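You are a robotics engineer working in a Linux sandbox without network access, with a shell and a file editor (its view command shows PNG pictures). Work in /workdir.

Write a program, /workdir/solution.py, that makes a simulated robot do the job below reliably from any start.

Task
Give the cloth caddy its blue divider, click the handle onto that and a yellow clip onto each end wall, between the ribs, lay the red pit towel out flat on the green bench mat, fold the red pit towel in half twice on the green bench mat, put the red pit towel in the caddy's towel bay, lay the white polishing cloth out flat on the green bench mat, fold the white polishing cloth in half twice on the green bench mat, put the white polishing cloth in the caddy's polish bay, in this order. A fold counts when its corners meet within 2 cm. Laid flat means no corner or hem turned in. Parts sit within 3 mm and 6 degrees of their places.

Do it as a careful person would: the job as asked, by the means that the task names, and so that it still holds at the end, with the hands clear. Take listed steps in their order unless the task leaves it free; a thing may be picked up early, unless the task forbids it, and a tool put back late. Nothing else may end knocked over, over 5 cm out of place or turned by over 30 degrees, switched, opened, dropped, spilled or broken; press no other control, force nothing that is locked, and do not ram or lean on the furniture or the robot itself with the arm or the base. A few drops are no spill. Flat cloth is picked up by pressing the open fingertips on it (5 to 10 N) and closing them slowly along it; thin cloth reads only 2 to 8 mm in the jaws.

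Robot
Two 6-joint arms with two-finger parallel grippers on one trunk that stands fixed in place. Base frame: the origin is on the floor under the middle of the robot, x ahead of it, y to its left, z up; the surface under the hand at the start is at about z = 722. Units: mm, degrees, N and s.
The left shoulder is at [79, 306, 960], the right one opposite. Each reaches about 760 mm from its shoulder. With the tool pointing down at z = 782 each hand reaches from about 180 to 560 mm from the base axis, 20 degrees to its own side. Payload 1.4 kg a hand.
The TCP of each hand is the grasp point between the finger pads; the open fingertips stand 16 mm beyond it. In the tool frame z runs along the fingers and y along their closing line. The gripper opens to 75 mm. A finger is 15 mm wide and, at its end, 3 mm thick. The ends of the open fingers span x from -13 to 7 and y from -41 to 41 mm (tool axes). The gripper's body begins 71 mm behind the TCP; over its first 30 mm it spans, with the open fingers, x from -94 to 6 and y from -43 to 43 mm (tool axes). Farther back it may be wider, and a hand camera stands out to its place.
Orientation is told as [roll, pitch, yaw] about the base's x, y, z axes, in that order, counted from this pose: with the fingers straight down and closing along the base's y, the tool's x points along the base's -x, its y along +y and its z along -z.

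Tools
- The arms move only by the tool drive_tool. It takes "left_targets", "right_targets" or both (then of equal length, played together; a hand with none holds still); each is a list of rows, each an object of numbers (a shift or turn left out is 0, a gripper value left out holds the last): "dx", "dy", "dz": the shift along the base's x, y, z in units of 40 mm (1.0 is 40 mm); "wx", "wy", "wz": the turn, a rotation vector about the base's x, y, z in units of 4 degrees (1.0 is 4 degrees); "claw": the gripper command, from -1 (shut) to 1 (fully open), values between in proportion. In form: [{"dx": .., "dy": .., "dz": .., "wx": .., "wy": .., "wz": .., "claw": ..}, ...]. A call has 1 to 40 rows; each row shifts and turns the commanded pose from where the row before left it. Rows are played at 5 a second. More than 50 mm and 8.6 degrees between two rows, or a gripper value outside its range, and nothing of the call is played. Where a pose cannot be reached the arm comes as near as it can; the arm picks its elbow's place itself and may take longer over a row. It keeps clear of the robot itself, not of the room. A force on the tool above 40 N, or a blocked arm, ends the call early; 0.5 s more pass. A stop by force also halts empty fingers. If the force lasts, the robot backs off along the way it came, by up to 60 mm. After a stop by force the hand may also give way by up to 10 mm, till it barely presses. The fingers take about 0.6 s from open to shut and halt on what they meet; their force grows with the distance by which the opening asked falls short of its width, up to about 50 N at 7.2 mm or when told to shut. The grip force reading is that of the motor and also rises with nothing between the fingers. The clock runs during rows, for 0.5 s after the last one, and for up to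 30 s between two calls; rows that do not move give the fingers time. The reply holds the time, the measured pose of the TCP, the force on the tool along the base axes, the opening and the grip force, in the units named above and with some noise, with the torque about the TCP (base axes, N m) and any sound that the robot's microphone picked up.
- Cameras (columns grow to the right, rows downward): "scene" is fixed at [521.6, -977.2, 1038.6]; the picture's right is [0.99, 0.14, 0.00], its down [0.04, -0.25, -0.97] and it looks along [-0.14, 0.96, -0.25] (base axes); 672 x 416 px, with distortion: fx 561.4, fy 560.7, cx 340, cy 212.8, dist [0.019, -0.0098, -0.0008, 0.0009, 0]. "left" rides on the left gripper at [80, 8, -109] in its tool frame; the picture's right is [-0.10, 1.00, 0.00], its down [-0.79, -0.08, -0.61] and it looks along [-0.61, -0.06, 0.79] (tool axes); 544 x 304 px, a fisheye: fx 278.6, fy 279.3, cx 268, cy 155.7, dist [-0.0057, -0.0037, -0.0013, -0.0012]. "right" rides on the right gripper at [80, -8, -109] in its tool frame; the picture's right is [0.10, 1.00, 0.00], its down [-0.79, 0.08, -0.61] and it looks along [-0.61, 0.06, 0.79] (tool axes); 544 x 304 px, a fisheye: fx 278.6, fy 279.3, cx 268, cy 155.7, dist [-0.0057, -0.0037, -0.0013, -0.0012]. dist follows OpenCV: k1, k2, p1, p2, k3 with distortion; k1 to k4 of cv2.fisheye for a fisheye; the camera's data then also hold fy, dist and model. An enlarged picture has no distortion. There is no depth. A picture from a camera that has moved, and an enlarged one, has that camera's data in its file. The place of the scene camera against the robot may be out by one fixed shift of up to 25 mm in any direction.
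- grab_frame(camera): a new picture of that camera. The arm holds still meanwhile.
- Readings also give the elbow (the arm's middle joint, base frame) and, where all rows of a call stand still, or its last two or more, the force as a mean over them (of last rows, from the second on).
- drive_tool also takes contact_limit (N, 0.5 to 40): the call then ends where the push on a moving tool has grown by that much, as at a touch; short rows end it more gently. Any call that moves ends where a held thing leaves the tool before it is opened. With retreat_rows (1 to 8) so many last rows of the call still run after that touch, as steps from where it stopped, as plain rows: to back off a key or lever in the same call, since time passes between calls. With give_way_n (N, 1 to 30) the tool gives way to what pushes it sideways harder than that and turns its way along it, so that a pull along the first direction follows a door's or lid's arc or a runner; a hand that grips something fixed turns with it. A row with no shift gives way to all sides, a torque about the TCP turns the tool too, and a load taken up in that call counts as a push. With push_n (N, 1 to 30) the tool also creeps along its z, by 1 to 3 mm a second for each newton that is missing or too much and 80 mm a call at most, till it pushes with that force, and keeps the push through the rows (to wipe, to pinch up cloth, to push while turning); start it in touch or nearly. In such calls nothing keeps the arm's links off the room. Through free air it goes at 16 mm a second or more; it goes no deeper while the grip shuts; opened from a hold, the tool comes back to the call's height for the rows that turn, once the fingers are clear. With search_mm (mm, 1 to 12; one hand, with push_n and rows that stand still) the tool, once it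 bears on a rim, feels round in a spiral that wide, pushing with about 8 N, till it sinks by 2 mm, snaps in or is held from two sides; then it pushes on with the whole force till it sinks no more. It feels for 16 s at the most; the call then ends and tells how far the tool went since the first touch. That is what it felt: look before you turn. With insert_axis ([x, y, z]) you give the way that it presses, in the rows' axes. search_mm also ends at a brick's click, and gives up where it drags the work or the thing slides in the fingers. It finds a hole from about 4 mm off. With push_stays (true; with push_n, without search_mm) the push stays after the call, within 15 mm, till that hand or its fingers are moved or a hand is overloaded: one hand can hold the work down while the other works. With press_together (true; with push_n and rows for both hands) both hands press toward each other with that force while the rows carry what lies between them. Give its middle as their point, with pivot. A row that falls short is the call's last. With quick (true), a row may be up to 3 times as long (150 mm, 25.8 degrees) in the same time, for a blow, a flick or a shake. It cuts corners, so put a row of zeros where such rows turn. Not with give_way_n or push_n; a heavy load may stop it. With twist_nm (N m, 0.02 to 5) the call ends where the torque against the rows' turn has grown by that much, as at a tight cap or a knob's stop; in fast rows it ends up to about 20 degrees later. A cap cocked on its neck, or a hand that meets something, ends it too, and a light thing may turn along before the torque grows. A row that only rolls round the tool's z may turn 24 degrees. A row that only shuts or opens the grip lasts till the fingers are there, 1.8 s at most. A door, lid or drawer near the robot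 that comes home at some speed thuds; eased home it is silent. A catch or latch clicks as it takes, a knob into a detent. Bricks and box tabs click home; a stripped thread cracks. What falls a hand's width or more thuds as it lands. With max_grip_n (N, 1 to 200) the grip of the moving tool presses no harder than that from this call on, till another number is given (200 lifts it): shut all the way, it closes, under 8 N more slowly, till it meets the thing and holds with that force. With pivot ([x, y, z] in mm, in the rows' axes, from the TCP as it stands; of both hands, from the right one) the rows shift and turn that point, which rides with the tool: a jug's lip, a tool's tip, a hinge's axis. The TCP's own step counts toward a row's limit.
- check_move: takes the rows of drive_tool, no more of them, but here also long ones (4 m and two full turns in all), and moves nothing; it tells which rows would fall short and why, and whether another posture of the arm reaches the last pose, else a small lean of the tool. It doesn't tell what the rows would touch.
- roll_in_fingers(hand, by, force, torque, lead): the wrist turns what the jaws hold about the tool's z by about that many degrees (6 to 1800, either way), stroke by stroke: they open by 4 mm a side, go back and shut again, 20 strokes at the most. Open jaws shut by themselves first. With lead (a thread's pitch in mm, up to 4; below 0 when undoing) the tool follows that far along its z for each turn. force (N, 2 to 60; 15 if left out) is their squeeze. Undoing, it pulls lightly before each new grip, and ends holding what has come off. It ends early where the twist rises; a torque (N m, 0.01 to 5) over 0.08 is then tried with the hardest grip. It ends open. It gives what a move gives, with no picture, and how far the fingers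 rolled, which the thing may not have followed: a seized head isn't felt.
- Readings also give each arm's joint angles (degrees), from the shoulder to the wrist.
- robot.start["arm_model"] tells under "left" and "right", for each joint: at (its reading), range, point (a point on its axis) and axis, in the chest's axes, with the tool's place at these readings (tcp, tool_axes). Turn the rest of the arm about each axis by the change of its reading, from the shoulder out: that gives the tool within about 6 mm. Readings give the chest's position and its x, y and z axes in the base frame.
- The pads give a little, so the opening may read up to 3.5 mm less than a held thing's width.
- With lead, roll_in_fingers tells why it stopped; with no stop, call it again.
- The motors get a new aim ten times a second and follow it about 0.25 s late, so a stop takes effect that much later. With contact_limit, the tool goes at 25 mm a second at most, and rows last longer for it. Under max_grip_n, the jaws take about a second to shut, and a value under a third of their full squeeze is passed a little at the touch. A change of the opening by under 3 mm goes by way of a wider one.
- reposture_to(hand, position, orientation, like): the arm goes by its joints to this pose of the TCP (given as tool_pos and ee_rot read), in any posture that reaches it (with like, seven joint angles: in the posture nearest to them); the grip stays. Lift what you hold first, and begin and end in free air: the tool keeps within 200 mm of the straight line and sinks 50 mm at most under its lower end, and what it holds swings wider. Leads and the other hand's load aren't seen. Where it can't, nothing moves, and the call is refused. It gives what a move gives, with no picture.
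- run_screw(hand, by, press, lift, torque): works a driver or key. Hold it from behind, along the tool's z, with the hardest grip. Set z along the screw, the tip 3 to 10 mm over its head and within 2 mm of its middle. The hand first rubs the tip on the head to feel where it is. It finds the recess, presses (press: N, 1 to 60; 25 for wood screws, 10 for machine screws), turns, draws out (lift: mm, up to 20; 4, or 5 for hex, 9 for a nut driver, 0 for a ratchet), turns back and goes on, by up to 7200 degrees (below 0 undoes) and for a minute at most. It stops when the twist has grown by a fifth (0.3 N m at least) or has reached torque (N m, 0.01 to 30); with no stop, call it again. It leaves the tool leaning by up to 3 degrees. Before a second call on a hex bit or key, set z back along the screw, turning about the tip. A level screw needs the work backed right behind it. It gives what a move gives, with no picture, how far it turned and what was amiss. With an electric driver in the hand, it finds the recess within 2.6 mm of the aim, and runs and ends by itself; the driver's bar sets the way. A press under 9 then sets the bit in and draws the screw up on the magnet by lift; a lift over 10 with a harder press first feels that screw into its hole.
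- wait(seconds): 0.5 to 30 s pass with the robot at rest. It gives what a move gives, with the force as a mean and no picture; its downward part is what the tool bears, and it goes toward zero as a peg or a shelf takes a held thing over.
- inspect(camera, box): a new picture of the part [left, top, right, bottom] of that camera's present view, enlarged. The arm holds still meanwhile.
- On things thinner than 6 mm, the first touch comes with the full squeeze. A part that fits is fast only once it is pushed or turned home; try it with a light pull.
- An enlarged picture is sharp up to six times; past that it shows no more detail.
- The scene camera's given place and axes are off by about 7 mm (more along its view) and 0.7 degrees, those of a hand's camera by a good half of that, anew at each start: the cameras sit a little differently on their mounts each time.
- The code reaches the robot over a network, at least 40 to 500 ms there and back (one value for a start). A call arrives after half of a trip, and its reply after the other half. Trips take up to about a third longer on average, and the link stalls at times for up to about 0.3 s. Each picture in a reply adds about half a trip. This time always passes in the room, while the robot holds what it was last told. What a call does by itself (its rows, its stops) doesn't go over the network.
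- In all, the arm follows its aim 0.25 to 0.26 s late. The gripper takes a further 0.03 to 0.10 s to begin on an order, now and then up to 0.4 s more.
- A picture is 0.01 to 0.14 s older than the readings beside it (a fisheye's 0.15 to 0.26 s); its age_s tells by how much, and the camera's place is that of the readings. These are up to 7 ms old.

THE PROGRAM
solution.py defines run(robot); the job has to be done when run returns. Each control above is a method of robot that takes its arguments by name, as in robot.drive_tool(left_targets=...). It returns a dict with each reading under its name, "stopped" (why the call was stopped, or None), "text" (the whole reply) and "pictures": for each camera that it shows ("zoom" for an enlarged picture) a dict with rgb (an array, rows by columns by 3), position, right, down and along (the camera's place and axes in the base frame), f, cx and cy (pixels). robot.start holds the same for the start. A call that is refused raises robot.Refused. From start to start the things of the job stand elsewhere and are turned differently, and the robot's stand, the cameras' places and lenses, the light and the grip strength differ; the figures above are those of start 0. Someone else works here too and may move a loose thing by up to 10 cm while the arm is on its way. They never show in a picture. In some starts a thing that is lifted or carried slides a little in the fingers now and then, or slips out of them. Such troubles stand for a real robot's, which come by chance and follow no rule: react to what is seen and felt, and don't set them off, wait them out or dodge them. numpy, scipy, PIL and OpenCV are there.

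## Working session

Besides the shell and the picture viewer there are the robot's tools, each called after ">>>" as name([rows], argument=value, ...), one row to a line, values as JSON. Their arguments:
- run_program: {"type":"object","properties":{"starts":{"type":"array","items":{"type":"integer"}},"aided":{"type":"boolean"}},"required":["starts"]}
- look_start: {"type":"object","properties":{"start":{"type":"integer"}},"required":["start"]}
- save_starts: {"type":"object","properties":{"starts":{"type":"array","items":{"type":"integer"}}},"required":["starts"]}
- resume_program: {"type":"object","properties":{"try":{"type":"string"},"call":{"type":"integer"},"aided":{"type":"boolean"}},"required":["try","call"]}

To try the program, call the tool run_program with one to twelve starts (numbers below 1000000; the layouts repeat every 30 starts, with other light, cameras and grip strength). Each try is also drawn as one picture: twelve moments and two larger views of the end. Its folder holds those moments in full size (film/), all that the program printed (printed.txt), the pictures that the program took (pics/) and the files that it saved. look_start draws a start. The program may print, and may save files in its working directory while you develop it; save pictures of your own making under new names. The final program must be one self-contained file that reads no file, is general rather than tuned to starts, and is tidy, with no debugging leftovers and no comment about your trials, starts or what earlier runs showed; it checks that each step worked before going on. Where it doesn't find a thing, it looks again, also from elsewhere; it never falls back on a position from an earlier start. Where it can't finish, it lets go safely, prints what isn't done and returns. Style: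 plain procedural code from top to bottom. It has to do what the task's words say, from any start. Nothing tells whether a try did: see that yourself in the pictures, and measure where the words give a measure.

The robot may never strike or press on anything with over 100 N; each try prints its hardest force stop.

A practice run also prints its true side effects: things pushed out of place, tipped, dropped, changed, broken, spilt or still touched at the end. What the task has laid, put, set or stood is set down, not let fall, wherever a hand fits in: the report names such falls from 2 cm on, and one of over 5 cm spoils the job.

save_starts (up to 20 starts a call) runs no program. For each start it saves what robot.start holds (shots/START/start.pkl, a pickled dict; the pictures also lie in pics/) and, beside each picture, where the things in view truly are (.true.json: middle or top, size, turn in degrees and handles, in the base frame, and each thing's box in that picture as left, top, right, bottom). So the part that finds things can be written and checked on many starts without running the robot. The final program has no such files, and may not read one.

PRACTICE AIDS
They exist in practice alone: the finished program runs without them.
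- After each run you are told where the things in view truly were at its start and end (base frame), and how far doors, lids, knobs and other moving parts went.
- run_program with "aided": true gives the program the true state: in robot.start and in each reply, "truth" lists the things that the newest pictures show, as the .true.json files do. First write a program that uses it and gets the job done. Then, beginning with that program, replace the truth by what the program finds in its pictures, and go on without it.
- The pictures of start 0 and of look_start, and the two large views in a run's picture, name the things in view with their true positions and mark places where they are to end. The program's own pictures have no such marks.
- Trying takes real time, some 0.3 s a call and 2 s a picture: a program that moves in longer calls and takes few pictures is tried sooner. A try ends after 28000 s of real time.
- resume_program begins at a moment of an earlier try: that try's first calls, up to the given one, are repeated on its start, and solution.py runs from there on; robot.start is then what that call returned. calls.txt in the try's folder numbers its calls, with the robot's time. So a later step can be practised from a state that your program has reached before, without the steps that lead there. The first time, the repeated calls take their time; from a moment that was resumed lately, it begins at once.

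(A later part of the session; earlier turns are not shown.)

```bash
cd /workdir && cat src/d_cloth.py | head -520
```

```text
# ---------------------------------------------------------------- seeing cloth

CELL = 1.5  # the size of a pixel in a cloth's map
PATIENCE = 1300.0  # after so many seconds no cloth is laid out anew
EAST, NORTH = np.array([1.0, 0.0, 0.0]), np.array([0.0, 1.0, 0.0])
# Layer: how high one layer lies. Shadow: the contrast at a layer's edge. Aim: how far beyond the middle each hand pinches for the
# first fold. Skew: where the bottom corners should lie from the top ones after it, since thick layers shift in the second fold.
# Bite: how far the flap of the second fold unrolls beyond the fingertips. Trail: how far beyond the bay's middle they let go.
# Aside, slide: how far they keep from the corners' side of the bay, and go on that way at its floor, which draws drooping corners out.
# Release: how wide they open there. Fold, lift: the edge pinches for the second fold and for stowing.
TOWEL = {'name': 'red pit towel', 'colour': 'red', 'bay': 'towel', 'side': 260.0, 'layer': 6.0, 'springy': True, 'shadow': 0.08,
         'aim': (-5, -11), 'skew': [[-8, -9], [4, -7]], 'bite': 51, 'trail': 30, 'aside': -8, 'slide': 18, 'release': 62,
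         'fold': {'along': 56, 'depth': 56, 'rise': 9, 'shift': 1.7, 'force': 8},
         'lift': {'along': 44, 'depth': 54, 'rise': 25, 'shift': 1, 'force': 7}}
POLISHER = {'name': 'white polishing cloth', 'colour': 'white', 'bay': 'polish', 'side': 258.0, 'layer': 2.0, 'springy': False, 'shadow': 0.04,
            'aim': (-2, -9), 'skew': [[0, -2], [2, -2]], 'bite': 37, 'trail': 46, 'aside': 15, 'slide': 0, 'release': 52,
            'fold': {'along': 56, 'depth': 56, 'rise': 4.5, 'shift': 1, 'force': 8},
            'lift': {'along': 54, 'depth': 56, 'rise': 7, 'shift': 1.3, 'force': 6}}


def on_mat(x, y, height=0.0):
    return place(frame('mat'), [x, y, MAT_TOP + height])


def work_spot():
    """The place on the mat for the middle of an open cloth, where both hands reach it best."""
    return on_mat(np.clip(418 - frame('mat')[0][0], -24, 24), 8)


def cloth_evidence(view, cloth, grid):
    """Above zero where the line of sight to a point of a grid meets the cloth."""
    evidence = sample(tint(view, cloth['colour']), project(view, grid))
    behind = sight_crossing(view, grid, TABLE)
    evidence[local(frame('mat'), behind)[..., 0] < -MAT[0] / 2 - 28] = -1
    evidence[over_caddy(view, grid, RIM, 9) | over_caddy(view, grid, TABLE, 7)] = -1
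    if cloth['colour'] == 'white':
        evidence[sample(np.float32(cover(view, place(S['holder'][0], box_corners(S['holder'][1])))), project(view, grid)) > 0] = -1
    return evidence


def map_cloth(view, cloth, centre):
    """The cloth as a view shows it from above: its outline, its area and each point's depth inside it. None if it isn't there."""
    grid = ground(centre, 330, CELL)
    evidence = cloth_evidence(view, cloth, grid)
    wood = np.uint8((sample(tint(view, 'wood'), project(view, grid)) > 0) | (sample(tint(view, 'green'), project(view, grid)) > 0))
    wood = cv2.morphologyEx(wood, cv2.MORPH_OPEN, np.ones((7, 7)))
    if not wood.any():
        return None
    bench = cv2.fillConvexPoly(np.zeros_like(wood), cv2.convexHull(cv2.findNonZero(wood)), 1)
    mask = cv2.morphologyEx(np.uint8(evidence > 0) * bench, cv2.MORPH_OPEN, cv2.getStructuringElement(cv2.MORPH_CROSS, (3, 3)))
    contours = cv2.findContours(cv2.morphologyEx(mask, cv2.MORPH_CLOSE, np.ones((5, 5))), cv2.RETR_EXTERNAL, cv2.CHAIN_APPROX_NONE)[0]
    contour = max(contours, key=cv2.contourArea, default=None)
    if contour is None or cv2.contourArea(contour) * CELL ** 2 < 0.1 * cloth['side'] ** 2:
        return None
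    mask = cv2.drawContours(np.zeros_like(mask), [contour], 0, 1, -1)
    outline = grid[contour[::-1, 0, 1], contour[::-1, 0, 0]]
    outline = (np.roll(outline, 1, 0) + 2 * outline + np.roll(outline, -1, 0)) / 4
    run = np.r_[0, np.cumsum(length(np.diff(outline, axis=0)))]
    outline = np.column_stack([np.interp(np.arange(run[-1]), run, axis) for axis in outline.T])
    unseen = cv2.dilate(np.uint8(np.isnan(evidence)), np.ones((5, 5)))
    light = cv2.GaussianBlur(np.log(np.nan_to_num(sample(view['rgb'].sum(2), project(view, grid))) + 10), (0, 0), 0.7)
    return {'grid': grid, 'depth': cv2.distanceTransform(mask, cv2.DIST_L2, 5) * CELL, 'outline': outline, 'view': view,
            'creases': cv2.morphologyEx(light, cv2.MORPH_BLACKHAT, np.ones((7, 7))),
            'middle': grid[mask > 0].mean(0), 'open': mask.sum() * (CELL / cloth['side']) ** 2, 'whole': (unseen & mask).sum() < 12}


def depth_at(shape, points):
    cells = np.clip(((points - shape['grid'][0, 0])[..., :2] / CELL).round().astype(int), 0, len(shape['grid']) - 1)
    return shape['depth'][cells[..., 1], cells[..., 0]]


def see_cloth(cloth, near, layers=1):
    """Maps the cloth from above with the right camera, searching the bench for it if need be."""
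    for centre in [near, on_mat(70, -250), on_mat(0, 0), on_mat(230, -120), on_mat(-60, -280)]:
        shape = None
        for height in (435 - 45 * layers, 420, 460):
            park('left')
            travel('right', sight_pose('right', centre, height, slant=0.13 if layers == 1 else 0.2), 75)
            stagger()
            view = look('right', BELOW)
            loosen('mat', 0.5)
            locate(view, 7, ('mat',), 0.4)
            shape = map_cloth(view, cloth, at_height(centre, MAT_TOP + 1 + layers * cloth['layer'] / 2))
            if not shape or shape['whole'] and length((shape['middle'] - centre) * FLAT) < 110:
                break
            centre = at_height(shape['middle'], MAT_TOP)
        if shape:
            note_shape(cloth, shape)
            return shape
    raise RuntimeError(f"the {cloth['name']} was not found")


def bends(outline, reach):
    """By how much the outline turns at each point, judged over a length to either side."""
    before, after = outline - np.roll(outline, reach, 0), np.roll(outline, -reach, 0) - outline
    return wrap(bearing(after.T) - bearing(before.T))


def cloth_tips(shape):
    """The outline's points, each with how much it looks like one of the cloth's own corners, from 0 to 1."""
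    outline = shape['outline']
    near, far = bends(outline, 8), bends(outline, 26)
    strength, found = near + far, []
    for index in np.argsort(-strength):
        if strength[index] < 65 or len(found) == 7:
            break
        if all(abs(wrap(index - tip['index'], len(outline))) > 24 for tip in found):
            creases = shape['creases'][(length(shape['grid'] - outline[index]) < 50) & (shape['depth'] > 5)]
            roughness = np.sqrt(creases @ creases / (len(creases) + 1))
            odds = np.exp(0.063 * min(near[index], 85) - 0.02 * abs(far[index] - 90) - 5) / (roughness + 0.01) ** 0.65
            found.append({'index': index, 'point': outline[index], 'likeness': odds / (1 + odds),
                          'inward': unit(outline[index - 26] + outline[(index + 26) % len(outline)] - 2 * outline[index])})
    return found


def four_sides(shape, ahead=EAST):
    """The corners of the four-sided figure that best follows the outline, and how far the outline strays from it.

    Facing ahead, the corners run: far left, near left, near right, far right."""
    outline = shape['outline']
    corners = np.c_[cv2.boxPoints(cv2.minAreaRect(np.float32(outline[:, :2]))), [MAT_TOP] * 4]
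    corners = corners[np.argsort(bearing((corners - corners.mean(0)).T))]
    corners = max((np.roll(corners, shift, 0) for shift in range(4)), key=lambda order: unit(order[0] - order[1]) @ ahead)
    for _ in range(3):
        ways = np.roll(corners, -1, 0) - corners
        across = np.cross(unit(ways)[:, None], outline - corners[:, None])[..., 2]
        along = ((outline - corners[:, None]) * ways[:, None]).sum(2) / length(ways)[:, None] ** 2
        lines = []
        for side in range(4):
            points = outline[(np.abs(across).argmin(0) == side) & (np.abs(along[side] - 0.5) < 0.42), :2]
            if len(points) < 10:
                return corners, np.inf
            dx, dy, x, y = cv2.fitLine(np.float32(points), cv2.DIST_HUBER, 0, 0.01, 0.01)[:, 0]
            lines.append([dy, -dx, dx * y - dy * x])
        crossings = np.cross(np.roll(lines, 1, 0), lines).astype(float)
        if np.abs(crossings[:, 2]).min() < 0.5:
            return corners, np.inf
        corners = np.c_[crossings[:, :2] / crossings[:, 2:], [MAT_TOP] * 4]
    blunt = length((outline - corners[:, None]) * FLAT).min(1).max()
    return corners, max(np.abs(across).min(0).max(), 0.7 * blunt)


def outermost(shape, corners):
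    """The points of the outline that reach farthest toward the corners of a four-sided figure."""
    outward = unit(corners - np.roll(corners, 1, 0)) + unit(corners - np.roll(corners, -1, 0))
    return shape['outline'][(shape['outline'] @ outward.T).argmax(0)]


def sides_of(corners):
    return length(np.roll(corners, -1, 0) - corners)


def look_closer(shape, point, radius):
    """An enlarged picture of the cloth round a point, from where the right hand stands. It is taken again while it is washed out."""
    ray, lens, views = local(compose(tool('right'), S['mount']['right']), point), S['lens'], []
    half = lens['f'] * np.arctan(radius / length(ray))
    x, y = np.clip([lens['cx'], lens['cy']] + lens['f'] * np.arctan2(length(ray[:2]), ray[2]) * unit(ray[:2]), [half, 8], [543 - half, 295])
    while len(views) < 4 and (not views or views[-1][0] > 247):
        view = look('right', [int(x - half), int(y - 8), int(x + half), int(y + 8)])
        views.append((np.percentile(np.nan_to_num(sample(view['rgb'].mean(2), project(view, shape['grid'])))[shape['depth'] > 0], 70), view))
    return min(views, key=lambda taken: taken[0])[1]


def border_of(colours, inward):
    """For rows of colours that cross from the mat onto cloth, the column where the cloth begins. Inward: about how far in each one lies."""
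    red, green, _ = np.median(colours[np.abs(inward - 6) < 2], 0) + np.median(colours[np.abs(inward + 6) < 2], 0)
    outside = np.where(np.abs(inward) > 7, inward < 0, colours[..., 0] * green < colours[..., 1] * red)
    return np.cumsum(outside - 0.5, 1).argmax(1)


def top_edge(view, shape, cloth, start, end, most):
    """Follows a side of folded cloth counterclockwise. Gives points of the outline, and of the top layer's edge: the innermost clear shadow."""
    along, depths = unit(end - start), np.arange(-36, 70, 0.5)
    line = start + np.arange(6, length(end - start) - 5)[:, None] * along
    grid = line[:, None] + depths[:, None] * np.cross(UP, along)
    colours = cv2.blur(np.nan_to_num(sample(view['rgb'], project(view, grid))), (1, 5))[2::4]
    border = depths[border_of(colours, depths - depths[(depth_at(shape, grid[2::4]) > 0).argmax(1), None])]
    inset, light = depths - border[:, None], cv2.GaussianBlur(np.log(colours @ np.float32([2, 0, 1]) + 30), (7, 1), 1)
    sharp, soft = (np.roll(light, -span, 1) - np.roll(light, span, 1) for span in (3, 9))
    trough = 2 * np.roll(cv2.morphologyEx(light, cv2.MORPH_BLACKHAT, np.ones((1, 21))), 3, 1) + (inset > 6)
    steps = np.clip(np.minimum(sharp - np.maximum(soft, 0) / 3, trough) / cloth['shadow'], -0.3, 1) - inset / 300 - np.maximum(inset - most, 0) / 25
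    scores = cv2.blur(cv2.dilate(np.where(inset < 2.5, 0.4 * (inset > -1.5), steps), np.ones((1, 5))), (3, 1))
    share, curves = np.linspace(0, 1, len(border)), np.mgrid[-24:58:1.0, -24:58:1.0, -9:10:1.5].reshape(3, -1).T  # both ends and the bow
    curves = curves[(np.abs(curves[:, 0] - curves[:, 1]) < 8 + len(border)) & (np.abs(curves[:, 2]) < len(border) / 6)]
    paths = curves @ [1 - share, share, 4 * share * (1 - share)]
    totals = scores[np.arange(len(border)), (2 * (paths - depths[0])).round().astype(int)].mean(1) - np.abs(curves[:, 2]) / 250
    totals += (totals > 0.6) & ((paths - paths[totals.argmax()]).mean(1) > 6)
    return [line[2::4] + np.outer(path, np.cross(UP, along)) for path in (border, np.maximum(border, paths[totals.argmax()]))]


def hems(view, shape, cloth, ahead):
    """The top and the bottom hem of cloth folded once, each as its right and its left corner. Ahead: from the fold to the hems.

    Where the top half hides the bottom hem, that is placed by the length of cloth left for it."""
    corners = four_sides(shape, ahead)[0] + 1.5 * cloth['layer'] * UP
    pose = (corners[0] + corners[3]) / 2, yaw(bearing(corners[0] - corners[3]) - 90)
    border, reaches, margins = local(pose, shape['outline']), [], []
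    excess = np.maximum(np.ptp(border[:, :2], axis=0) * [2, 1] - cloth['side'], 0)
    outline, edge = local(pose, top_edge(view, shape, cloth, corners[3], corners[0], excess[0] + 16))
    ends = np.percentile(border[border[:, 0] > -70, 1], [2, 98])
    for y in ends + [20, -20]:
        near = np.argsort(np.abs(edge[:, 1] - y))[:5]
        reaches.append(np.median(edge[near, 0]))
        shown, width = np.median((outline - edge)[near, 0]), reaches[-1] - border[np.abs(border[:, 1] - y) < 8, 0].min()
        margins.append(shown if shown > 2 else min(0, cloth['side'] - cloth['layer'] - 2 * width))
    sides = [local(pose, top_edge(view, shape, cloth, corners[side], corners[side + 1], excess[1] + 6))[..., 1] for side in (0, 2)]
    shown = sum(np.median((outer - inner)[part]) for (outer, inner), part in zip(sides, (slice(4, 14), slice(-14, -4))))
    slip = 0.16 * (margins[0] - margins[1]) + np.clip(shown, -excess[1] - 1, excess[1] + 1)
    top = np.c_[reaches, ends - [min(slip, 0), max(slip, 0)], [0, 0]]
    return place(pose, top), place(pose, top + np.c_[margins, [slip, slip], [0, 0]])


def loose_corners(view, shape, cloth, way):
    """Of cloth folded twice: the top layer's corner, and the two points beside it where the layers below reach farthest."""
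    corners = four_sides(shape, way)[0] + (3 * cloth['layer'] + 4) * UP
    pose = corners[3], yaw(bearing(way))
    side = local(pose, top_edge(view, shape, cloth, corners[3] + 85 * unit(corners[2] - corners[3]), corners[3] + 10 * unit(corners[2] - corners[3]), 30))
    end = local(pose, top_edge(view, shape, cloth, corners[3], corners[3] + 50 * unit(corners[0] - corners[3]), 40))
    top = np.zeros(3)
    for _ in range(3):
        top[0] = np.interp(top[1] + 4, end[1, :, 1], end[1, :, 0])
        top[1] = np.interp(top[0] - 4, side[1, :, 0], side[1, :, 1])
    outline = local(pose, shape['outline'])
    outline = outline[(outline[:, 0] > top[0] - 6) & (outline[:, 1] < top[1] + 30)]
    return place(pose, [top, *outline[(outline @ np.array([[1, -0.4, 0], [0.4, -1, 0]]).T).argmax(0)]] if len(outline) else [top] * 3)


def edge_crosses(view, cloth, corner, way):
    """Whether the sharp edge of a layer shows on folded cloth within its top corner, away from where it was pinched."""
    behind, inward = np.mgrid[8:86:0.5, 8:68:0.5]
    grid = at_height(corner, MAT_TOP + 4 * cloth['layer']) + inward[..., None] * np.cross(UP, way) - behind[..., None] * way
    light = cv2.GaussianBlur(np.log(np.nan_to_num(sample(view['rgb'], project(view, grid))) @ np.float32([2, 0, 1]) + 30), (0, 0), 1)
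    sharp, soft = (cv2.morphologyEx(light, cv2.MORPH_GRADIENT, np.ones((span, span))) for span in (4, 13))
    return np.percentile((sharp - soft / 3)[behind > np.clip(inward, 14, 36)], 99) > cloth['shadow']


# ---------------------------------------------------------------- holding cloth

def obstacles():
    return caddy_walls() + fitted_parts() + [S['holder']]


def camera_room(hand, pose):
    """How far the hand's camera stays from a slope that rises to the handle. Under that it could hook the divider out."""
    x, y, z = local(frame('caddy'), place(compose(pose, S['mount'][hand]), [0, 0, -15]))
    return z - FLOOR - 89 + np.hypot(max(-x - 18, 0), max(abs(y) - 47, 0))


def strain(hand, pose, shape, boxes):
    """A cost that grows as a pose nears the arm's limits, the robot's trunk or a thing on the bench. Also gives the arm's balls."""
    balls, points = balls_at(hand, pose), place(pose, shape)
    room = min(clearance(points, boxes), camera_room(hand, pose)) if points[:, 2].min() < TABLE + 95 else 99
    spare = reserve(hand, pose)
    if spare < -20:
        spare -= length(pose_at(hand, joints_for(hand, pose))[0] - pose[0])
    return max(0, 3 - spare) ** 2 + max(0, 14 - trunk_room(balls)) ** 2 + 4 * max(0, 7 - room) ** 2, balls


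def crowding(left, right):
    return (np.maximum(0, 26 - arms_apart(left, right)) ** 3).sum(axis=(-1, -2)) ** (2 / 3) / 3


def upper_hand(hand, gap):
    points = hand_points(hand, gap)
    return np.vstack([points[points[:, 2] < 2][::2], points[points[:, 0] > 60]])


def touches(hand, inner, outer):
    """The ways to set the open fingertips down on two points, each with its cost."""
    gap, found = length(outer - inner) - 3, []
    shape, boxes = upper_hand(hand, gap), obstacles()
    for side in (1, -1):
        across = side * unit(outer - inner)
        down = unit(across * across[2] - UP)
        for tilt in (0, 12, 22, 30, 36, 40, 44, 48, 52, -12, -24):
            rotation = turn(-tilt * across) @ np.column_stack([np.cross(across, down), across, down])
            pose = (inner + outer) / 2 - rotation @ TIP, rotation
            if reserve(hand, pose) > -6:
                cost, balls = strain(hand, pose, shape, boxes)
                if cost < 90:
                    found.append({'hand': hand, 'inner': inner, 'outer': outer, 'side': side, 'pose': pose, 'gap': gap,
                                  'cost': cost / 20 + max(tilt, -2 * tilt) / 30, 'balls': balls + (inner - outer) * [0.6, 0.6, 0]})
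    return found


def best_pair(lefts, rights):
    """The cheapest pinch for each hand such that the arms stay apart, and their cost."""
    if not lefts or not rights:
        return np.inf, None
    lefts, rights = (sorted(found, key=lambda pinch: pinch['cost'])[:70] for found in (lefts, rights))
    balls, costs = np.array([pinch['balls'] for pinch in rights]), np.array([pinch['cost'] for pinch in rights])
    gaps = np.array([arms_apart(pinch['balls'], balls).min(axis=(1, 2)) for pinch in lefts])
    costs = np.where(gaps > 12, (np.maximum(0, 45 - gaps) / 14) ** 2 + costs + [[pinch['cost']] for pinch in lefts], np.inf)
    left, right = np.unravel_index(costs.argmin(), costs.shape)
    return costs.min(), [lefts[left], rights[right]] if costs.min() < np.inf else None


def roomy(ends, gap=24, now=True):
    """Poses with the fingertips at the given points, turned from the given rotations as far as makes room. Also gives the strain left."""
    poses = {hand: leaning(hand, *ends[hand]) for hand in ends}
    shapes, boxes = {hand: upper_hand(hand, max(gap, S['claw'][hand])) for hand in ends}, obstacles()
    states = {hand: strain(hand, poses[hand], shapes[hand], boxes) if hand in ends else (0, balls_at(hand, goal(hand) if now else parking(hand))) for hand in SIDE}
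    cost = states['left'][0] + states['right'][0] + crowding(states['left'][1], states['right'][1])
    for _ in range(30):
        best = cost - 2, None, None
        for hand in ends if cost > 4 else ():
            for axis in np.r_[np.eye(3), -np.eye(3)]:
                pose = pivoted(poses[hand], ends[hand][0], 4 * axis)
                trial = dict(states, **{hand: strain(hand, pose, shapes[hand], boxes)})
                total = trial['left'][0] + trial['right'][0] + crowding(trial['left'][1], trial['right'][1])
                if total < best[0]:
                    best = total, dict(poses, **{hand: pose}), trial
        if not best[1]:
            break
        cost, poses, states = best
    return poses, cost


def carry_cloth(ends, step=35, claw=None, push=None):
    """Queues straight moves of the fingertips to points; each hand takes up the given rotation as nearly as it can."""
    last, _ = roomy(ends)
    count = max(rows_needed(hand, last[hand], step) for hand in ends)
    longest = max(len(queue) for queue in S['queue'].values())
    for hand in ends:
        pause(hand, longest - len(S['queue'][hand]))
    for rest in range(count, 0, -1):
        poses = last if rest == 1 else roomy({hand: (((rest - 1) * place(goal(hand), TIP) + ends[hand][0]) / rest,
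                                                     pose_at(hand, ((rest - 1) * S['goal'][hand] + joints_for(hand, last[hand])) / rest)[1]) for hand in ends})[0]
        for hand, pose in poses.items():
            pose = raised(pose, max(0, -4 - camera_room(hand, pose)))
            plan(hand, pose, None if claw is None else S['claw'][hand] + (claw - S['claw'][hand]) / rest, rows=1,
                 push=None if push is None else S['push'][hand] + (push - S['push'][hand]) / rest)


def shift_hands(hands, shift, step=35, **options):
    carry_cloth({hand: (place(goal(hand), TIP) + shift, goal(hand)[1]) for hand in hands}, step, **options)


def has_cloth(hand):
    return 1.3 < opening(hand) < 30 and S['reply'][hand + '_grasp_force'] > 4


def approach(pinches):
    """Brings the open hands over their pinches, and a hand that has none out of the way. Tells whether they got there."""
    poses = {pinch['hand']: pinch['pose'] for pinch in pinches}
    apart = {hand: pivoted(raised(pose, 105), arm_base(hand), 7 * SIDE[hand] * (len(poses) - 1) * UP) for hand, pose in poses.items()}
    ends = {hand: (place(pose, TIP), pose[1]) for hand, pose in apart.items()}
    above = roomy(ends)[0] if len(ends) == 2 else {hand: leaning(hand, *end) for hand, end in ends.items()}
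    for pinch in pinches:
        travel(pinch['hand'], above[pinch['hand']], pinch['gap'])
    for hand in SIDE.keys() - poses.keys():
        park(hand)
    stagger()
    for height, step in ((66, 30), (26, 22), (12, 8)):
        carry_cloth({hand: (place(pose, TIP) + height * UP, pose[1]) for hand, pose in poses.items()}, step)
    plan_together({hand: raised(pose, 10) for hand, pose in poses.items()})
    return play()


def press_on(pinches, exact):
    """Queues setting the fingertips down on the cloth, from just over their places."""
    for pinch in pinches:
        hand, pose = pinch['hand'], pinch['pose']
        if exact:
            hover(hand, pose, 9)
            line_up(hand, pose, tolerance=1.1)
        else:
            plan(hand, shifted(pose, 0.6 * (place(pose, TIP) - tips(hand)).clip(-6, 6) * FLAT), rows=2)
    for pinch in pinches:
        hand, level = pinch['hand'], place(pinch['pose'], TIP)[2]
        if exact:
            dip(hand, tips(hand)[2] - level, 2)
        plan(hand, raised(goal(hand), 0.6 * (MAT_TOP - level)), rows=2, push=-pinch.get('force', 6) * UP)


def pinch_up(pinches, exact=False):
    """Presses the open fingertips on the cloth, closes them along it and lifts a little. Tells whether every hand has cloth."""
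    todo = pinches if approach(pinches) else []
    for again in range(2) if todo else ():
        if again:
            todo = [dict(pinch, force=9, pose=shifted(pinch['pose'], 5 * pinch['inward'])) for pinch in todo]
            for pinch in todo:
                plan(pinch['hand'], claw=min(75, pinch['gap'] + 14), rows=2)
                plan(pinch['hand'], raised(pinch['pose'], 22), rows=2)
            play()
        press_on(todo, exact)
        for pinch in todo:
            hand = pinch['hand']
            plan(hand, shifted(goal(hand), pinch['shift'] * (pinch['inner'] - pinch['outer']) * FLAT / 2), 0, rows=int(3 + todo[0]['gap'] / 8))
            pause(hand, 2)
        play()
        note_pinch('shut', todo)
        for pinch in todo:
            relax(pinch['hand'])
            plan(pinch['hand'], raised(goal(pinch['hand']), 16), rows=2)
        play()
        note_pinch('lifted', todo)
        todo = [pinch for pinch in pinches if not has_cloth(pinch['hand'])]
        if not todo:
            return True
    drop_cloth([pinch['hand'] for pinch in pinches])
    return False


def drop_cloth(hands, gap=26, away=np.zeros(3)):
    """Opens hands that hold cloth close over the bench, brushes the pinched-up ridge over along a way, and lifts them."""
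    for hand in hands:
        plan(hand, claw=max(gap, opening(hand) + 14 * has_cloth(hand)), rows=2)
        pause(hand, 1)
    shift_hands(hands, 0.7 * away, 10)
    shift_hands(hands, 0.3 * away + 14 * UP, 12)
    for _ in range(3):
        shift_hands(hands, 50 * UP, 26, claw=max(gap, 44))
        if play():
            break


def put_back(hands):
    """Lowers whatever cloth hangs from the hands onto the mat and lets go."""
    middle = np.mean([tips(hand) for hand in hands], 0)
    holding = np.mean([tips(hand) for hand in hands if has_cloth(hand)] or [middle], 0)
    shift_hands(hands, at_height(work_spot() + [-40, 0, 0], max(middle[2], MAT_TOP + 200)) - (middle + holding) / 2, 25)
    play()
    shift_hands(hands, (MAT_TOP + 45 - min(tips(hand)[2] for hand in hands)) * UP, 25)
    play()
    drop_cloth(hands, 40)


def carried(hands):
    """Runs the queued carrying. If it is cut short, sets the cloth down on the mat and tells so."""
    if play():
        return True
    put_back(hands)
    return False


def upright(rotation):
    """The rotation with its lean taken out."""
    return turn(unit(np.cross(rotation[:, 2], -UP)) * np.degrees(np.arccos(np.clip(-rotation[2, 2], -1, 1)))) @ rotation


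def lay(ends, way, drop, drag):
    """Lays cloth that hangs by a drop down along a way, so that the fingertips end as given (point, rotation)."""
    for back, height, step in ((drop + drag, drop + 30, 35), (drop + drag, drop + 16, 5), (drop + drag - 60, drop - 22, 22), (30, 42, 26), (0, 0, 16)):
        carry_cloth({hand: (at_height(point - way * back, max(MAT_TOP + height, point[2])), rotation) for hand, (point, rotation) in ends.items()}, step)
    return carried(list(ends))


def smooth_out(pinch, way, level, force, share):
    """Undoes a pinch that has been brought just over its place: the fingers open along the cloth while the hand goes on by a share of that."""
    hand, gap = pinch['hand'], min(75, pinch['gap'] + 6)
    note_held('placed', [pinch])
    carry_cloth({hand: (at_height(place(goal(hand), TIP), level), goal(hand)[1])}, 7, push=-force * UP)
    out = goal(hand)[1][:, 1] * pinch['side'] * FLAT
    shift_hands([hand], (out - 2 * min(0, out @ way) * way) * share * gap, 5, claw=gap)
    shift_hands([hand], 5 * UP, push=np.zeros(3))
    drop_cloth([hand], gap)


# ---------------------------------------------------------------- laying cloth out flat

def pinch_point(shape, target, across, margin):
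    """The point nearest to a target at which both open fingertips stand on the cloth, or None."""
    points = ground(at_height(target, MAT_TOP), 39 + length(across), CELL).reshape(-1, 3)
    points = points[np.minimum(depth_at(shape, points + across), depth_at(shape, points - across)) >= margin]
    return points[length(points - target).argmin()] if len(points) else None


def tip_pinches(hand, shape, tip, margin=7):
    """The ways for a hand to pinch up a tip of the cloth. The jaws close along a hem: a pinch along the diagonal kinks a corner."""
    found = []
    for angle in range(-75, 91, 15):
        across = yaw(angle) @ tip['inward'] * 23
        point = pinch_point(shape, tip['point'], across, margin)
        for pinch in [] if point is None else touches(hand, point + across, point - across):
            found.append(dict(pinch, tip=tip['point'], inward=tip['inward'], shift=min(1, 1.4 * np.cos(np.radians(angle))),
                              cost=pinch['cost'] + (length(point - tip['point']) - 5) / 15 + max(0, 30 - abs(angle)) / 8))
    return found


def cheapest(cloth, pinches):
    if not pinches:
        raise RuntimeError(f"the {cloth['name']} lies out of reach")
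    return min(pinches, key=lambda pinch: pinch['cost'])


def pull_in(cloth, shape):
    """Draws the cloth's nearest corner onto the mat, where the left hand reaches it."""
    pinch = cheapest(cloth, [dict(pinch, cost=pinch['cost'] - 5 * tip['likeness'] - pinch['shift'] + length(tip['point'] - on_mat(0, 400)) / 25)
                             for tip in cloth_tips(shape) for pinch in tip_pinches('right', shape, tip)])
    target = on_mat(np.clip(local(frame('mat'), pinch['inner'])[0] / 2 - 65, -80, 50), 20, 14)
    way = unit((target - pinch['inner']) * FLAT)
    rotation = yaw(np.clip(wrap(bearing(way) - bearing(-pinch['inward'])), -60, 60)) @ upright(pinch['pose'][1])
    if pinch_up([pinch]):
        shift_hands(['right'], 25 * UP + 25 * way)
        carry_cloth({'right': (target - 30 * way + 15 * UP, rotation)}, 30)
        carry_cloth({'right': (target, rotation)}, 16)
        if carried(['right']):
            smooth_out(pinch, way, MAT_TOP + 3, 2, 0.5)


def drag_out(cloth, shape, corner=None):
    """Lifts the cloth by one tip with the right hand and trails it out across the mat. A corner hangs lowest and lands first.

    Given a corner of folded cloth, it pinches well inside of that, where only the top layer comes up."""
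    tips_seen = cloth_tips(shape) if corner is None else sorted(cloth_tips(shape), key=lambda tip: length(tip['point'] - corner))[:1]
    pinch = cheapest(cloth, [dict(pinch, cost=pinch['cost'] - 4 * tip['likeness'] - pinch['shift'] - length(tip['point'] - shape['middle']) / 25)
                             for tip in tips_seen for pinch in tip_pinches('right', shape, tip, 7 if corner is None else 22)])
    if corner is not None:
        pinch.update(pose=raised(pinch['pose'], cloth['layer'] / shape['open']), force=3.5)
    if not pinch_up([pinch]):
        return
    way = frame('mat')[1] @ yaw(-38)[:, 0]
    rotation = yaw(wrap(bearing(way) - bearing(pinch['inward']), 180)) @ upright(pinch['pose'][1])
    carry_cloth({'right': (at_height((pinch['tip'] + shape['middle']) / 2, MAT_TOP + 290), upright(pinch['pose'][1]))})
    if lay({'right': (work_spot() + 175 * way + 18 * UP, rotation)}, way, 1.41 * cloth['side'] - 50, 10):
        drop_cloth(['right'], 36, 22 * way)


def hem_merit(cloth, shape, tips_seen, first, second):
```

```bash
cd /workdir && cat src/b_vision.py | head -260; cat lib.py; cat src/z_run.py
```

```text
# ---------------------------------------------------------------- pictures

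WIDE, AHEAD, BELOW, FINGERS = [60, 0, 484, 200], [90, 0, 454, 200], [90, 0, 454, 60], [170, 60, 370, 260]
MAT_TOP, FLOOR, RIM = TABLE + 2, TABLE + 4, TABLE + 44
MAT, CADDY, LABEL = np.array([320.0, 330.0, 2.0]), np.array([358.0, 178.0, 43.6]), np.array([42.0, 120.0, 0.0])


def finger_points(gap, side, margin=0.0):
    """Points on one finger, in the tool frame."""
    points = []
    for z in np.r_[16 + margin, 12:-36:-4, -45, -57, -66]:
        thickness = np.interp(-z, [-16, 13, 57], [3, 6, 24])
        for x in np.linspace(7 + margin, -6 - margin - (16 - z), 6):
            points += [[x, side * (gap / 2 + y), z] for y in (-margin, thickness / 2, thickness + margin)]
    return np.array(points)


def box_corners(size, centre=(0, 0, 0)):
    return np.array([[x, y, z] for x in (-0.5, 0.5) for y in (-0.5, 0.5) for z in (-0.5, 0.5)]) * size + centre


def project(view, points):
    seen = local(view['camera'], points)
    return seen[..., :2] / np.maximum(seen[..., 2:], 1) * view['f'] + view['centre']


def cover(view, points):
    """The pixels that a convex body covers."""
    mask = np.zeros(view['rgb'].shape[:2], np.uint8)
    cv2.fillConvexPoly(mask, cv2.convexHull(np.clip(project(view, points), -9999, 9999).round().astype(np.int32)), 1)
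    return mask > 0


def camera_mount(hand, errors):
    return S['mount'][hand][0] + errors[6:9], turn(errors[9:12]) @ S['mount'][hand][1]


def camera_pose(view, errors):
    return compose(true_pose(view['hand'], view['read'], errors), camera_mount(view['hand'], errors))


def picture_pose(picture):
    u, _, v = np.linalg.svd(np.column_stack([picture['right'], picture['down'], picture['along']]))
    return np.array(picture['position'], float), u @ v


def look(hand, box=AHEAD):
    """Takes an undistorted picture with a hand's camera."""
    if S['queue'][hand]:
        pause(hand, 1)
    play()
    renew_commands()
    picture = S['robot'].inspect(camera=hand, box=box)['pictures']['zoom']
    view = {'hand': hand, 'rgb': np.asarray(picture['rgb'], np.float32), 'f': picture['f'],
            'centre': np.array([picture['cx'], picture['cy']]) - 0.4, 'read': reading(hand)}
    view['camera'] = camera_pose(view, errors_of(hand))
    view['tool'] = true_pose(hand, view['read'], errors_of(hand))
    view['hidden'] = cover(view, place(view['tool'], box_corners([100, 130, 40], [-42, 0, -82])))
    for side in (-1, 1):
        view['hidden'] |= cover(view, place(view['tool'], finger_points(opening(hand), side, 1.2)))
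    return view


def blanked(view, boxes):
    """A copy of a view in which what some boxes cover counts as hidden."""
    hidden = view['hidden'].copy()
    for pose, size in boxes:
        corners = place(pose, box_corners(size + 3))
        if local(view['camera'], corners)[:, 2].min() > 10:
            hidden |= cover(view, corners)
    return dict(view, hidden=hidden)


def paler(hue, among):
    """Above zero where a hue is much weaker than in the pixels that show it clearly."""
    clear = hue[among & (hue > 0.26)]
    return (np.median(clear) if len(clear) > 500 else 0.45) - 0.2 - hue


def share_of_mat(channel, mat):
    """A channel as a share of its usual value on the mat."""
    return channel / (np.median(channel[mat]) if mat.any() else 255)


def tint(view, name):
    """A picture that is above zero on things of one colour, with NaN where the hand is in the way."""
    red, green, blue = view['rgb'].transpose(2, 0, 1)
    light = (red + green + blue) / 3 + 10
    around = cv2.blur(light, (61, 61))
    mat = (green > 1.2 * red + 8) & (green > blue)
    value = {'green': lambda: np.minimum(green - red - 0.15 * light, green - blue) / around,
             'not green': lambda: np.minimum(0.2 - (green - red) / light, 0.2),
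             'not mat': lambda: 0.55 - np.minimum(share_of_mat(green, mat), share_of_mat(green - red, mat)),
             'grey': lambda: 1.5 * (0.12 * light - green + blue) / around,
             'plain grey': lambda: np.minimum(0.12 - (green - blue) / light, 0.5 - (blue - red) / light),
             'dark': lambda: 0.6 - 0.8 * light / around,
             'black': lambda: np.log(60 / light),
             'wood': lambda: np.minimum(red - green, green - blue - 0.18 * light) / around,
             'yellow': lambda: np.minimum(np.minimum(green - 0.4 * red - 0.6 * blue - 0.27 * light, 2 * red - 1.7 * green) / light, 0.2),
             'blue': lambda: np.minimum(np.minimum(green - red - 0.4 * light, 2 * blue - 1.9 * green) / light, 0.25),
             'red': lambda: (red - 1.5 * green + 0.5 * blue - 0.3 * light) / around,
             'white': lambda: np.min([paler((green - red) / light, green > blue), paler((red - blue) / light, green > 0.7 * red), light / 70 - 1], 0)}[name]()
    value[view['hidden']] = np.nan
    return value


def sample(image, pixels):
    pixels = pixels.astype(np.float32)
    return cv2.remap(image, pixels[..., 0], pixels[..., 1], cv2.INTER_LINEAR, borderValue=(np.nan,) * 3)


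def ground(centre, radius, step):
    """A level square grid of points; rows run along y and columns along x."""
    x, y = np.meshgrid(*[np.arange(-radius, radius + step / 2, step)] * 2)
    return np.dstack([x, y, 0 * x]) + centre


def find_rectangle(evidence, grid, size, border):
    """The pose of the rectangle that best holds positive evidence with negative evidence around it, and its score."""
    step = grid[0, 1, 0] - grid[0, 0, 0]
    patch = ground(np.zeros(3), step * int((length(size[:2]) / 2 + border) / step + 1), step)
    evidence = np.nan_to_num(evidence).astype(np.float32)
    best = None, -1.0
    for angle in np.arange(-90, 90, 3 if size[0] > 100 else 6):
        beyond = (np.abs(patch @ yaw(angle))[..., :2] - size[:2] / 2).max(axis=2)
        inside, ring = beyond < 0, (beyond >= 0) & (beyond < border)
        score = cv2.filter2D(evidence, -1, np.float32(0.6 * inside / inside.sum() - 0.4 * ring / ring.sum()), borderType=cv2.BORDER_CONSTANT)
        _, top, _, (column, row) = cv2.minMaxLoc(score)
        if top > best[1]:
            best = (grid[row, column], yaw(angle)), top
    return best


def box_edges(size, centre, margin, spacing, top_only=False):
    """Points along a box's edges: for each its place and the normals of the two faces that meet there."""
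    axes, edges = np.eye(3), []
    for along, first, second in ((1, 0, 2), (0, 1, 2)) + (() if top_only else ((2, 0, 1),)):
        half = size[along] / 2 - margin
        for one in (-axes[first], axes[first]):
            for other in ((UP,) if top_only else (-axes[second], axes[second])):
                for offset in np.linspace(-half, half, int(2 * half / spacing) + 1):
                    edges.append([centre + (one + other) * size / 2 + offset * axes[along], one, other])
    return np.array(edges)


def placed_edges(pose, edges):
    edges = edges @ pose[1].T
    edges[:, 0] += pose[0]
    return edges


def find_edges(view, image, edges, span, outermost=False):
    """Looks across each edge for the steepest outward fall of the image. Gives which were found, where, and the normals."""
    pixels = project(view, edges[:, 0])
    normals = unit(project(view, edges[:, 0] + np.cross(edges[:, 1], edges[:, 2])) - pixels)[:, ::-1] * [1, -1]
    normals *= np.sign(((project(view, edges[:, 0] + edges[:, 1]) - pixels) * normals).sum(1))[:, None]
    offsets = np.arange(-span - 2, span + 2.1, 0.5)
    profile = sample(image, pixels[:, None] + normals[:, None] * offsets[:, None])
    fall = np.nan_to_num(profile[:, :-4] - profile[:, 4:])
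    border = np.nancumsum(np.clip(10 * profile, -0.5, 1), axis=1).argmax(1)
    if outermost:
        fall[np.abs(offsets[2:-2] - offsets[border, None]) > 4] = 0
    peak, each = fall[:, 1:-1].argmax(1) + 1, np.arange(len(edges))
    before, top, after = fall[each, peak - 1], fall[each, peak], fall[each, peak + 1]
    offset = offsets[peak + 2] + 0.25 * (before - after) / np.minimum(before - 2 * top + after, -1e-9)
    found = (top > 0.17) & (before > 0) & (after > 0) & (top >= before) & (top >= after)
    return found, pixels + normals * offset[:, None], normals


def exact_edges(view, pixels, normals):
    """Moves pixels that lie about on an edge to where the colour changes fastest."""
    offsets = np.arange(-5.5, 3.6, 0.5)
    colours = np.nan_to_num(sample(view['rgb'], pixels[:, None] + normals[:, None] * offsets[:, None]))
    change = length(colours[:, 2:] - colours[:, :-2]) ** 3 + 1e-3
    return pixels + normals * (change @ offsets[1:-1] / change.sum(1))[:, None]


def misfit(view, points, pixels, normals):
    """How far points project from pixels along the normals, and the gradient of that by the points' places."""
    seen = local(view['camera'], points)
    slope = np.c_[normals, -(normals * seen[:, :2]).sum(1) / seen[:, 2]] * view['f'] / seen[:, 2:]
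    return ((project(view, points) - pixels) * normals).sum(1), slope @ view['camera'][1].T


def by_motion(points, gradient, pivot):
    """The gradient by a shift and a turn of all points about a pivot."""
    return np.c_[gradient, np.radians(np.cross(points - pivot, gradient))]


def weights(residual, scale):
    return 0.2 / (1 + (residual / scale) ** 2) ** 2 / scale ** 2


def narrowing(span):
    return [(width, 0.45 * width - 0.75) for width in (45, 32, 20, 12, 7, 4, 3) if width <= span]


# ---------------------------------------------------------------- the mat, the caddy and the arms' errors

def frame(name, calibration=None):
    """The pose of the mat's or the caddy's middle, at floor level."""
    x, y, angle = (S['calibration'] if calibration is None else calibration)[SLOT[name]]
    return np.array([x, y, 0.0]), yaw(angle)


def set_frame(name, pose):
    slot = SLOT[name]
    S['calibration'][slot] = pose[0][0], pose[0][1], bearing(pose[1][:, 0])
    S['covariance'][slot, :] = S['covariance'][:, slot] = 0
    S['covariance'][slot, slot] = np.diag([400.0, 400.0, 25.0])


def fitted_parts():
    """The boxes (pose, size) of what has been put on or into the caddy."""
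    return [(compose(frame('caddy'), pose), size) for pose, size in S['fitted']]


def loosen(name, distance):
    """Allows for the mat or the caddy having moved by about a distance."""
    S['covariance'][SLOT[name], SLOT[name]] += np.diag([distance, distance, distance / 3]) ** 2


LANDMARKS = [('mat', 'green', box_edges(MAT, (TABLE + 1) * UP, 15, 6, True)),
             ('caddy', 'grey', box_edges(CADDY, (TABLE + CADDY[2] / 2) * UP, 12, 6, True)),
             ('caddy', 'dark', np.vstack([box_edges(LABEL, np.array([x, 0, FLOOR + 0.6]), 3, 3, True) for x in (-69, 109)]))]


def sight_crossing(view, points, z):
    """Where the lines of sight to the points pass a height."""
    sight = view['camera'][0] - points
    return points + sight * (z - points[..., 2:]) / sight[..., 2:]


def over_caddy(view, points, z, margin):
    return (np.abs(local(frame('caddy'), sight_crossing(view, points, z))[..., :2]) < CADDY[:2] / 2 + margin).all(-1)


def in_sight(view, colour, edges):
    if colour == 'green':
        return ~(over_caddy(view, edges[:, 0], RIM, 6) | over_caddy(view, edges[:, 0], RIM - 20, 6))
    if colour == 'grey':
        return ((view['camera'][0] - edges[:, 0]) * edges[:, 1]).sum(1) < -10
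    return over_caddy(view, edges[:, 0], RIM, -9)


def motion_between(first, second):
    return np.r_[second[0] - first[0], turn_vector(second[1] @ first[1].T)]


def view_spread(view):
    """The covariance of the camera's shift and turn that the play in the joints leaves open."""
    hand = view['hand']
    cameras = [compose(forward(hand, inverse(hand, view['read']) + step), S['mount'][hand]) for step in np.eye(7, 6, -1) * RATTLE]
    motions = np.array([motion_between(cameras[0], camera) for camera in cameras[1:]])
    return motions.T @ motions + np.diag([0.3] * 3 + [0.08] * 3) ** 2


def locate(view, span=12, names=('caddy', 'mat'), least=0.5):
    """Fits the calibration to the edges of the mat, the caddy and its labels.

import glob,pickle,os,sys,json
from mont import mont
exec(''.join(open(f).read() for f in sorted(glob.glob('/workdir/src/[a-d]_*.py'))))
np.set_printoptions(suppress=True,linewidth=200,precision=1,floatmode='fixed')
def load(D):
    L,V,st=pickle.load(open(D+'/log.pkl','rb'));S.clear();S.update(st);fs=sorted(glob.glob(D+'/pics/*_zoom.png'))
    ins=[i+1 for i,e in enumerate(L) if e[0]=='inspect']
    for v in V: v['file']=fs[ins.index(v['call'])]
    return L,V
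def full(v):
    v=dict(v,rgb=cv2.imread(v['file'])[...,::-1].astype(np.float32));S['calibration']=v['cal'].copy()
    v['hidden']=cover(v,place(v['tool'],box_corners([100,130,40],[-42,0,-82])))
    for s in(-1,1): v['hidden']|=cover(v,place(v['tool'],finger_points(v['gap'],s,1.2)))
    return v
def dots(im,v,P,col,r=1):
    for u in project(v,np.reshape(P,(-1,3))):
        if abs(u).max()<2000: cv2.circle(im,tuple((u*8).round().astype(int).tolist()),int(r*8),col,-1,cv2.LINE_AA,3)
def overlay(v):
    v=full(v);im=cv2.imread(v['file'])
    for n,c,e in LANDMARKS: e=placed_edges(frame(n),e);dots(im,v,e[in_sight(v,c,e),0],(0,0,255),.7)
    cv2.drawContours(im,cv2.findContours(np.uint8(v['hidden']),0,1)[0],-1,(255,0,255))
    for n,p in v.get('parts',[]): dots(im,v,placed_edges(p,part_edges(n))[:,0],(255,0,0) if n!='divider' else (0,255,255),.7)
    return im
note=note_part=note_shape=note_carries=lambda *a:None
def let_everything_go():
    """Sets down on the mat whatever the hands still hold, and takes them clear."""
    S['queue'] = {hand: [] for hand in SIDE}
    for hand in SIDE:
        relax(hand)
    play()
    for carry in list(S['held'].values()):
        set_down(dict(carry, target=(on_mat(0, 80, carry['size'][2] / 2), carry['target'][1])))
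    holding = [hand for hand in SIDE if has_cloth(hand)]
    if holding:
        put_back(holding)
    for hand in SIDE:
        park(hand)
        play()


def run(robot):
    begin(robot)
    undone = ['fit the divider', 'fit the handle', 'fit the near clip', 'fit the far clip']
    undone += [f"lay out, fold and stow the {cloth['name']}" for cloth in (TOWEL, POLISHER)]
    try:
        survey()
        clear_way()
        change_to('right')
        calibrate_on('right', 'caddy', [(190, -20, 40)], False)
        for hand, name, end in (('right', 'divider', 0), ('left', 'handle', 0), ('left', 'clip', -1), ('left', 'clip', 1)):
            mount(hand, name, end)
            note('===== mounted', name, S['reply']['time_s'])
            undone.pop(0)
        S['squeeze'] = 22
        for cloth in (TOWEL, POLISHER):
            put_away(cloth)
            undone.pop(0)
        print('The caddy is assembled and both cloths are in their bays.')
    except (RuntimeError, ValueError, IndexError, cv2.error, robot.Refused) as trouble:
        note_trouble()
        print(f"Stopped: {trouble}. Not done: {'; '.join(undone)}.")
    let_everything_go()
```

```bash
cd /workdir && cat > /tmp/m305.py <<'E'
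import cv2,numpy as np
fs=['293','294','303','305','307','309','311','313','316']
ims=[cv2.imread(f'runs/031_start305/pics/{f}_zoom.png') for f in fs]
print([i.shape for i in ims])
ims=[cv2.putText(cv2.resize(i,(600,int(600*i.shape[0]/i.shape[1]))),f,(10,25),0,0.8,(255,0,255),2) for i,f in zip(ims,fs)]
h=max(i.shape[0] for i in ims)
ims=[np.pad(i,((0,h-i.shape[0]),(0,0),(0,0))) for i in ims]
cv2.imwrite('/tmp/m305.png',np.vstack([np.hstack(ims[i:i+3]) for i in (0,3,6)]))
E
python3 /tmp/m305.py; tail -30 runs/031_start305/calls.txt | cut -c1-200; sed -n 1000,1114p src/d_cloth.py
```

```text
[(544, 544, 3), (544, 544, 3), (544, 544, 3), (544, 544, 3), (544, 544, 3), (544, 544, 3), (544, 544, 3), (544, 544, 3), (544, 544, 3)]
245 517.7 s drive_tool
246 519.0 s drive_tool
247 522.7 s drive_tool
248 525.9 s drive_tool
249 529.1 s drive_tool
250 529.4 s inspect
251 530.0 s inspect
252 533.5 s drive_tool
253 537.5 s drive_tool
254 539.4 s drive_tool
255 544.7 s drive_tool
256 550.6 s drive_tool
257 554.6 s drive_tool
258 559.0 s drive_tool
259 559.3 s inspect
260 562.3 s drive_tool
261 562.6 s inspect
262 564.0 s drive_tool
263 564.3 s inspect
264 566.9 s drive_tool
265 567.2 s inspect
266 569.4 s drive_tool
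267 569.8 s inspect
268 572.6 s drive_tool
269 572.9 s inspect
270 575.6 s drive_tool
271 575.9 s inspect
272 577.1 s drive_tool
273 578.1 s drive_tool
274 579.7 s drive_tool
        spot = at_height(point + (ahead - cloth['trail']) * pinch['onward'], max(FLOOR + height, point[2]))
        carry_cloth({hand: (spot, rotation)}, 14 if leg else 28)
        if not leg and not carried([hand]):
            return False
    return True


def stow(cloth, shape, bay):
    """Pinches up the folded cloth by one side, lifts it clear of the rim and trails it down into its bay.

    Thick cloth is taken by its loose edges. Thin cloth, whose lowest layers a finger would slide over, is taken by its last fold."""
    corners = four_sides(shape, -frame('mat')[1][:, 1])[0][[0, 1, 2, 3] if cloth['springy'] else [1, 0, 3, 2]]
    inward, aside, options = unit(corners[1] + corners[2] - corners[0] - corners[3]), unit(corners[0] - corners[3]), []
    for pinch in lift_pinches(cloth, shape, corners[3] + cloth['lift']['along'] * aside, inward):
        offset = (pinch['inner'] - corners.mean(0)) * FLAT + cloth['aside'] * aside
        offset += (9 + 3.3 * cloth['layer']) * UP - (offset @ inward + cloth['trail']) * inward
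        rotation = turn(10 * cloth['springy'] * np.cross(inward, UP)) @ upright(pinch['pose'][1])
        for quarter in (0, 90, -90, 180):
            swing = yaw(quarter + wrap(bearing(frame('caddy')[1][:, 0]) - bearing(inward), 90))
            end = bay + swing @ offset, swing @ rotation
            options.append(dict(pinch, cost=carry_cost(pinch, end) + abs(quarter) / 18, end=end, onward=-swing @ inward, aside=swing @ aside))
    pinch = cheapest(cloth, options)
    if not pinch_up([pinch]):
        return
    hand, (point, rotation), level = pinch['hand'], pinch['end'], FLOOR + 6 + 2 * cloth['layer']
    drop = ((corners - tips(hand)) @ inward).max() + 6
    note('stow', pinch['cost'], hand, pinch['onward'], drop)
    shift_hands([hand], 0.8 * drop * UP + 0.3 * drop * inward, 20)
    if not trail_in(cloth, pinch, drop):
        return
    for slide in (0, cloth['slide']):
        carry_cloth({hand: (at_height(point + slide * pinch['aside'], level), rotation)}, 6)
    play()
    smooth_out(dict(pinch, gap=cloth['release']), pinch['onward'], level, 0, 0.1)


def cloth_in_bay(cloth, view):
    """The points around the cloth's bay that the cloth covers, 2 mm apart, and the points of the bay's rim that it hangs over."""
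    bay, axes = bay_of(cloth), frame('caddy')[1]
    shows = tint(view, cloth['colour']) > 0
    if cloth['colour'] == 'white':  # it is warmer and brighter than the caddy, unless it is overexposed
        rgb = cv2.blur(view['rgb'], (5, 5))
        looks = np.dstack([(rgb[..., 0] - rgb[..., 2]) / (rgb.mean(2) + 10), rgb.mean(2)])
        caddy = looks[shows & cover(view, place(frame('caddy'), box_corners([170, 178, 44], [-BAY[cloth['bay']], 0, TABLE + 22])))]
        shows &= (looks > np.median(caddy, 0) * [1, 1.1] + [0.05, 0]).all(2) | (rgb.min(2) > 248)
    patches = cv2.connectedComponents(cv2.morphologyEx(np.uint8(shows), cv2.MORPH_OPEN, np.ones((9, 9))))[1]
    sizes = np.bincount(patches[cover(view, place(frame('caddy'), box_corners([150, 150, 2], [BAY[cloth['bay']], 0, FLOOR])))], minlength=2)[1:]
    shows = np.float32((patches == 1 + sizes.argmax()) & sizes.any())
    points, rim = bay + 3 * cloth['layer'] * UP + ground(np.zeros(3), 120, 2), ground(np.zeros(3), 92, 4)
    rim = bay + (RIM - FLOOR) * UP + rim[np.abs(rim).max(2) > 90] @ axes.T
    return points[sample(shows, project(view, points)) > 0.5], rim[sample(shows, project(view, rim[None]))[0] > 0.5]


def see_bay(cloth):
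    """Looks into the cloth's bay. Gives the cloth's middle, or None if it isn't there, whether it is still square, and where it is on the rim."""
    park('right')
    travel('left', sight_pose('left', bay_of(cloth), 290, slant=0.1), 75)
    stagger()
    view = look('left', BELOW)
    loosen('caddy', 3)
    locate(view, 20, least=0.35)
    points, over = cloth_in_bay(cloth, view)
    if len(points) < 900:
        return None, False, over
    hull = cv2.convexHull(np.float32(points[:, :2]))
    short, long = sorted(cv2.minAreaRect(hull)[1])
    note('bay', short, long, cv2.contourArea(hull) / short / long, len(over))
    return points.mean(0), short > 100 and long < 160 + 3 * cloth['layer'] and cv2.contourArea(hull) > 0.75 * short * long, over


def bay_of(cloth):
    return place(frame('caddy'), [BAY[cloth['bay']], 0, FLOOR])


def settle(cloth):
    """Draws the stowed cloth off the rim of its bay, where it hangs over that. Tells whether it lies folded in the bay."""
    for attempt in range(3):
        _, square, over = see_bay(cloth)
        if not square or len(over) < 12 or attempt == 2:
            break
        inward = unit((bay_of(cloth) - over.mean(0)) * FLAT)
        draw_along([bay_of(cloth) - 20 * inward + 3.5 * cloth['layer'] * UP], 32 * inward, 3)
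    return square and len(over) < 12


def take_out(cloth):
    """Brings cloth that has come undone in its bay back to the mat."""
    for _ in range(2):
        middle = see_bay(cloth)[0]
        if middle is None:
            return
        middle = at_height(bay_of(cloth) + np.clip(middle - bay_of(cloth), -15, 15), middle[2])
        pinch = cheapest(cloth, [pinch for hand in SIDE for jaws in (EAST, NORTH) for pinch in top_pinches(hand, middle, jaws, np.zeros(3))])
        if pinch_up([pinch]):
            shift_hands([pinch['hand']], cloth['side'] * UP, 20)
            put_back([pinch['hand']])
            return


def put_away(cloth):
    """Lays a cloth out, folds it and puts it into its bay. If it doesn't get there folded, begins again."""
    for attempt in range(3):
        if attempt:
            take_out(cloth)
        stow(cloth, lay_and_fold(cloth), bay_of(cloth))
        note_stack(cloth, 'stowed')
        if settle(cloth):
            return
        if S['reply']['time_s'] > PATIENCE:
            break
    raise RuntimeError(f"the {cloth['name']} does not lie folded in its bay")


# ---------------------------------------------------------------- the job
```

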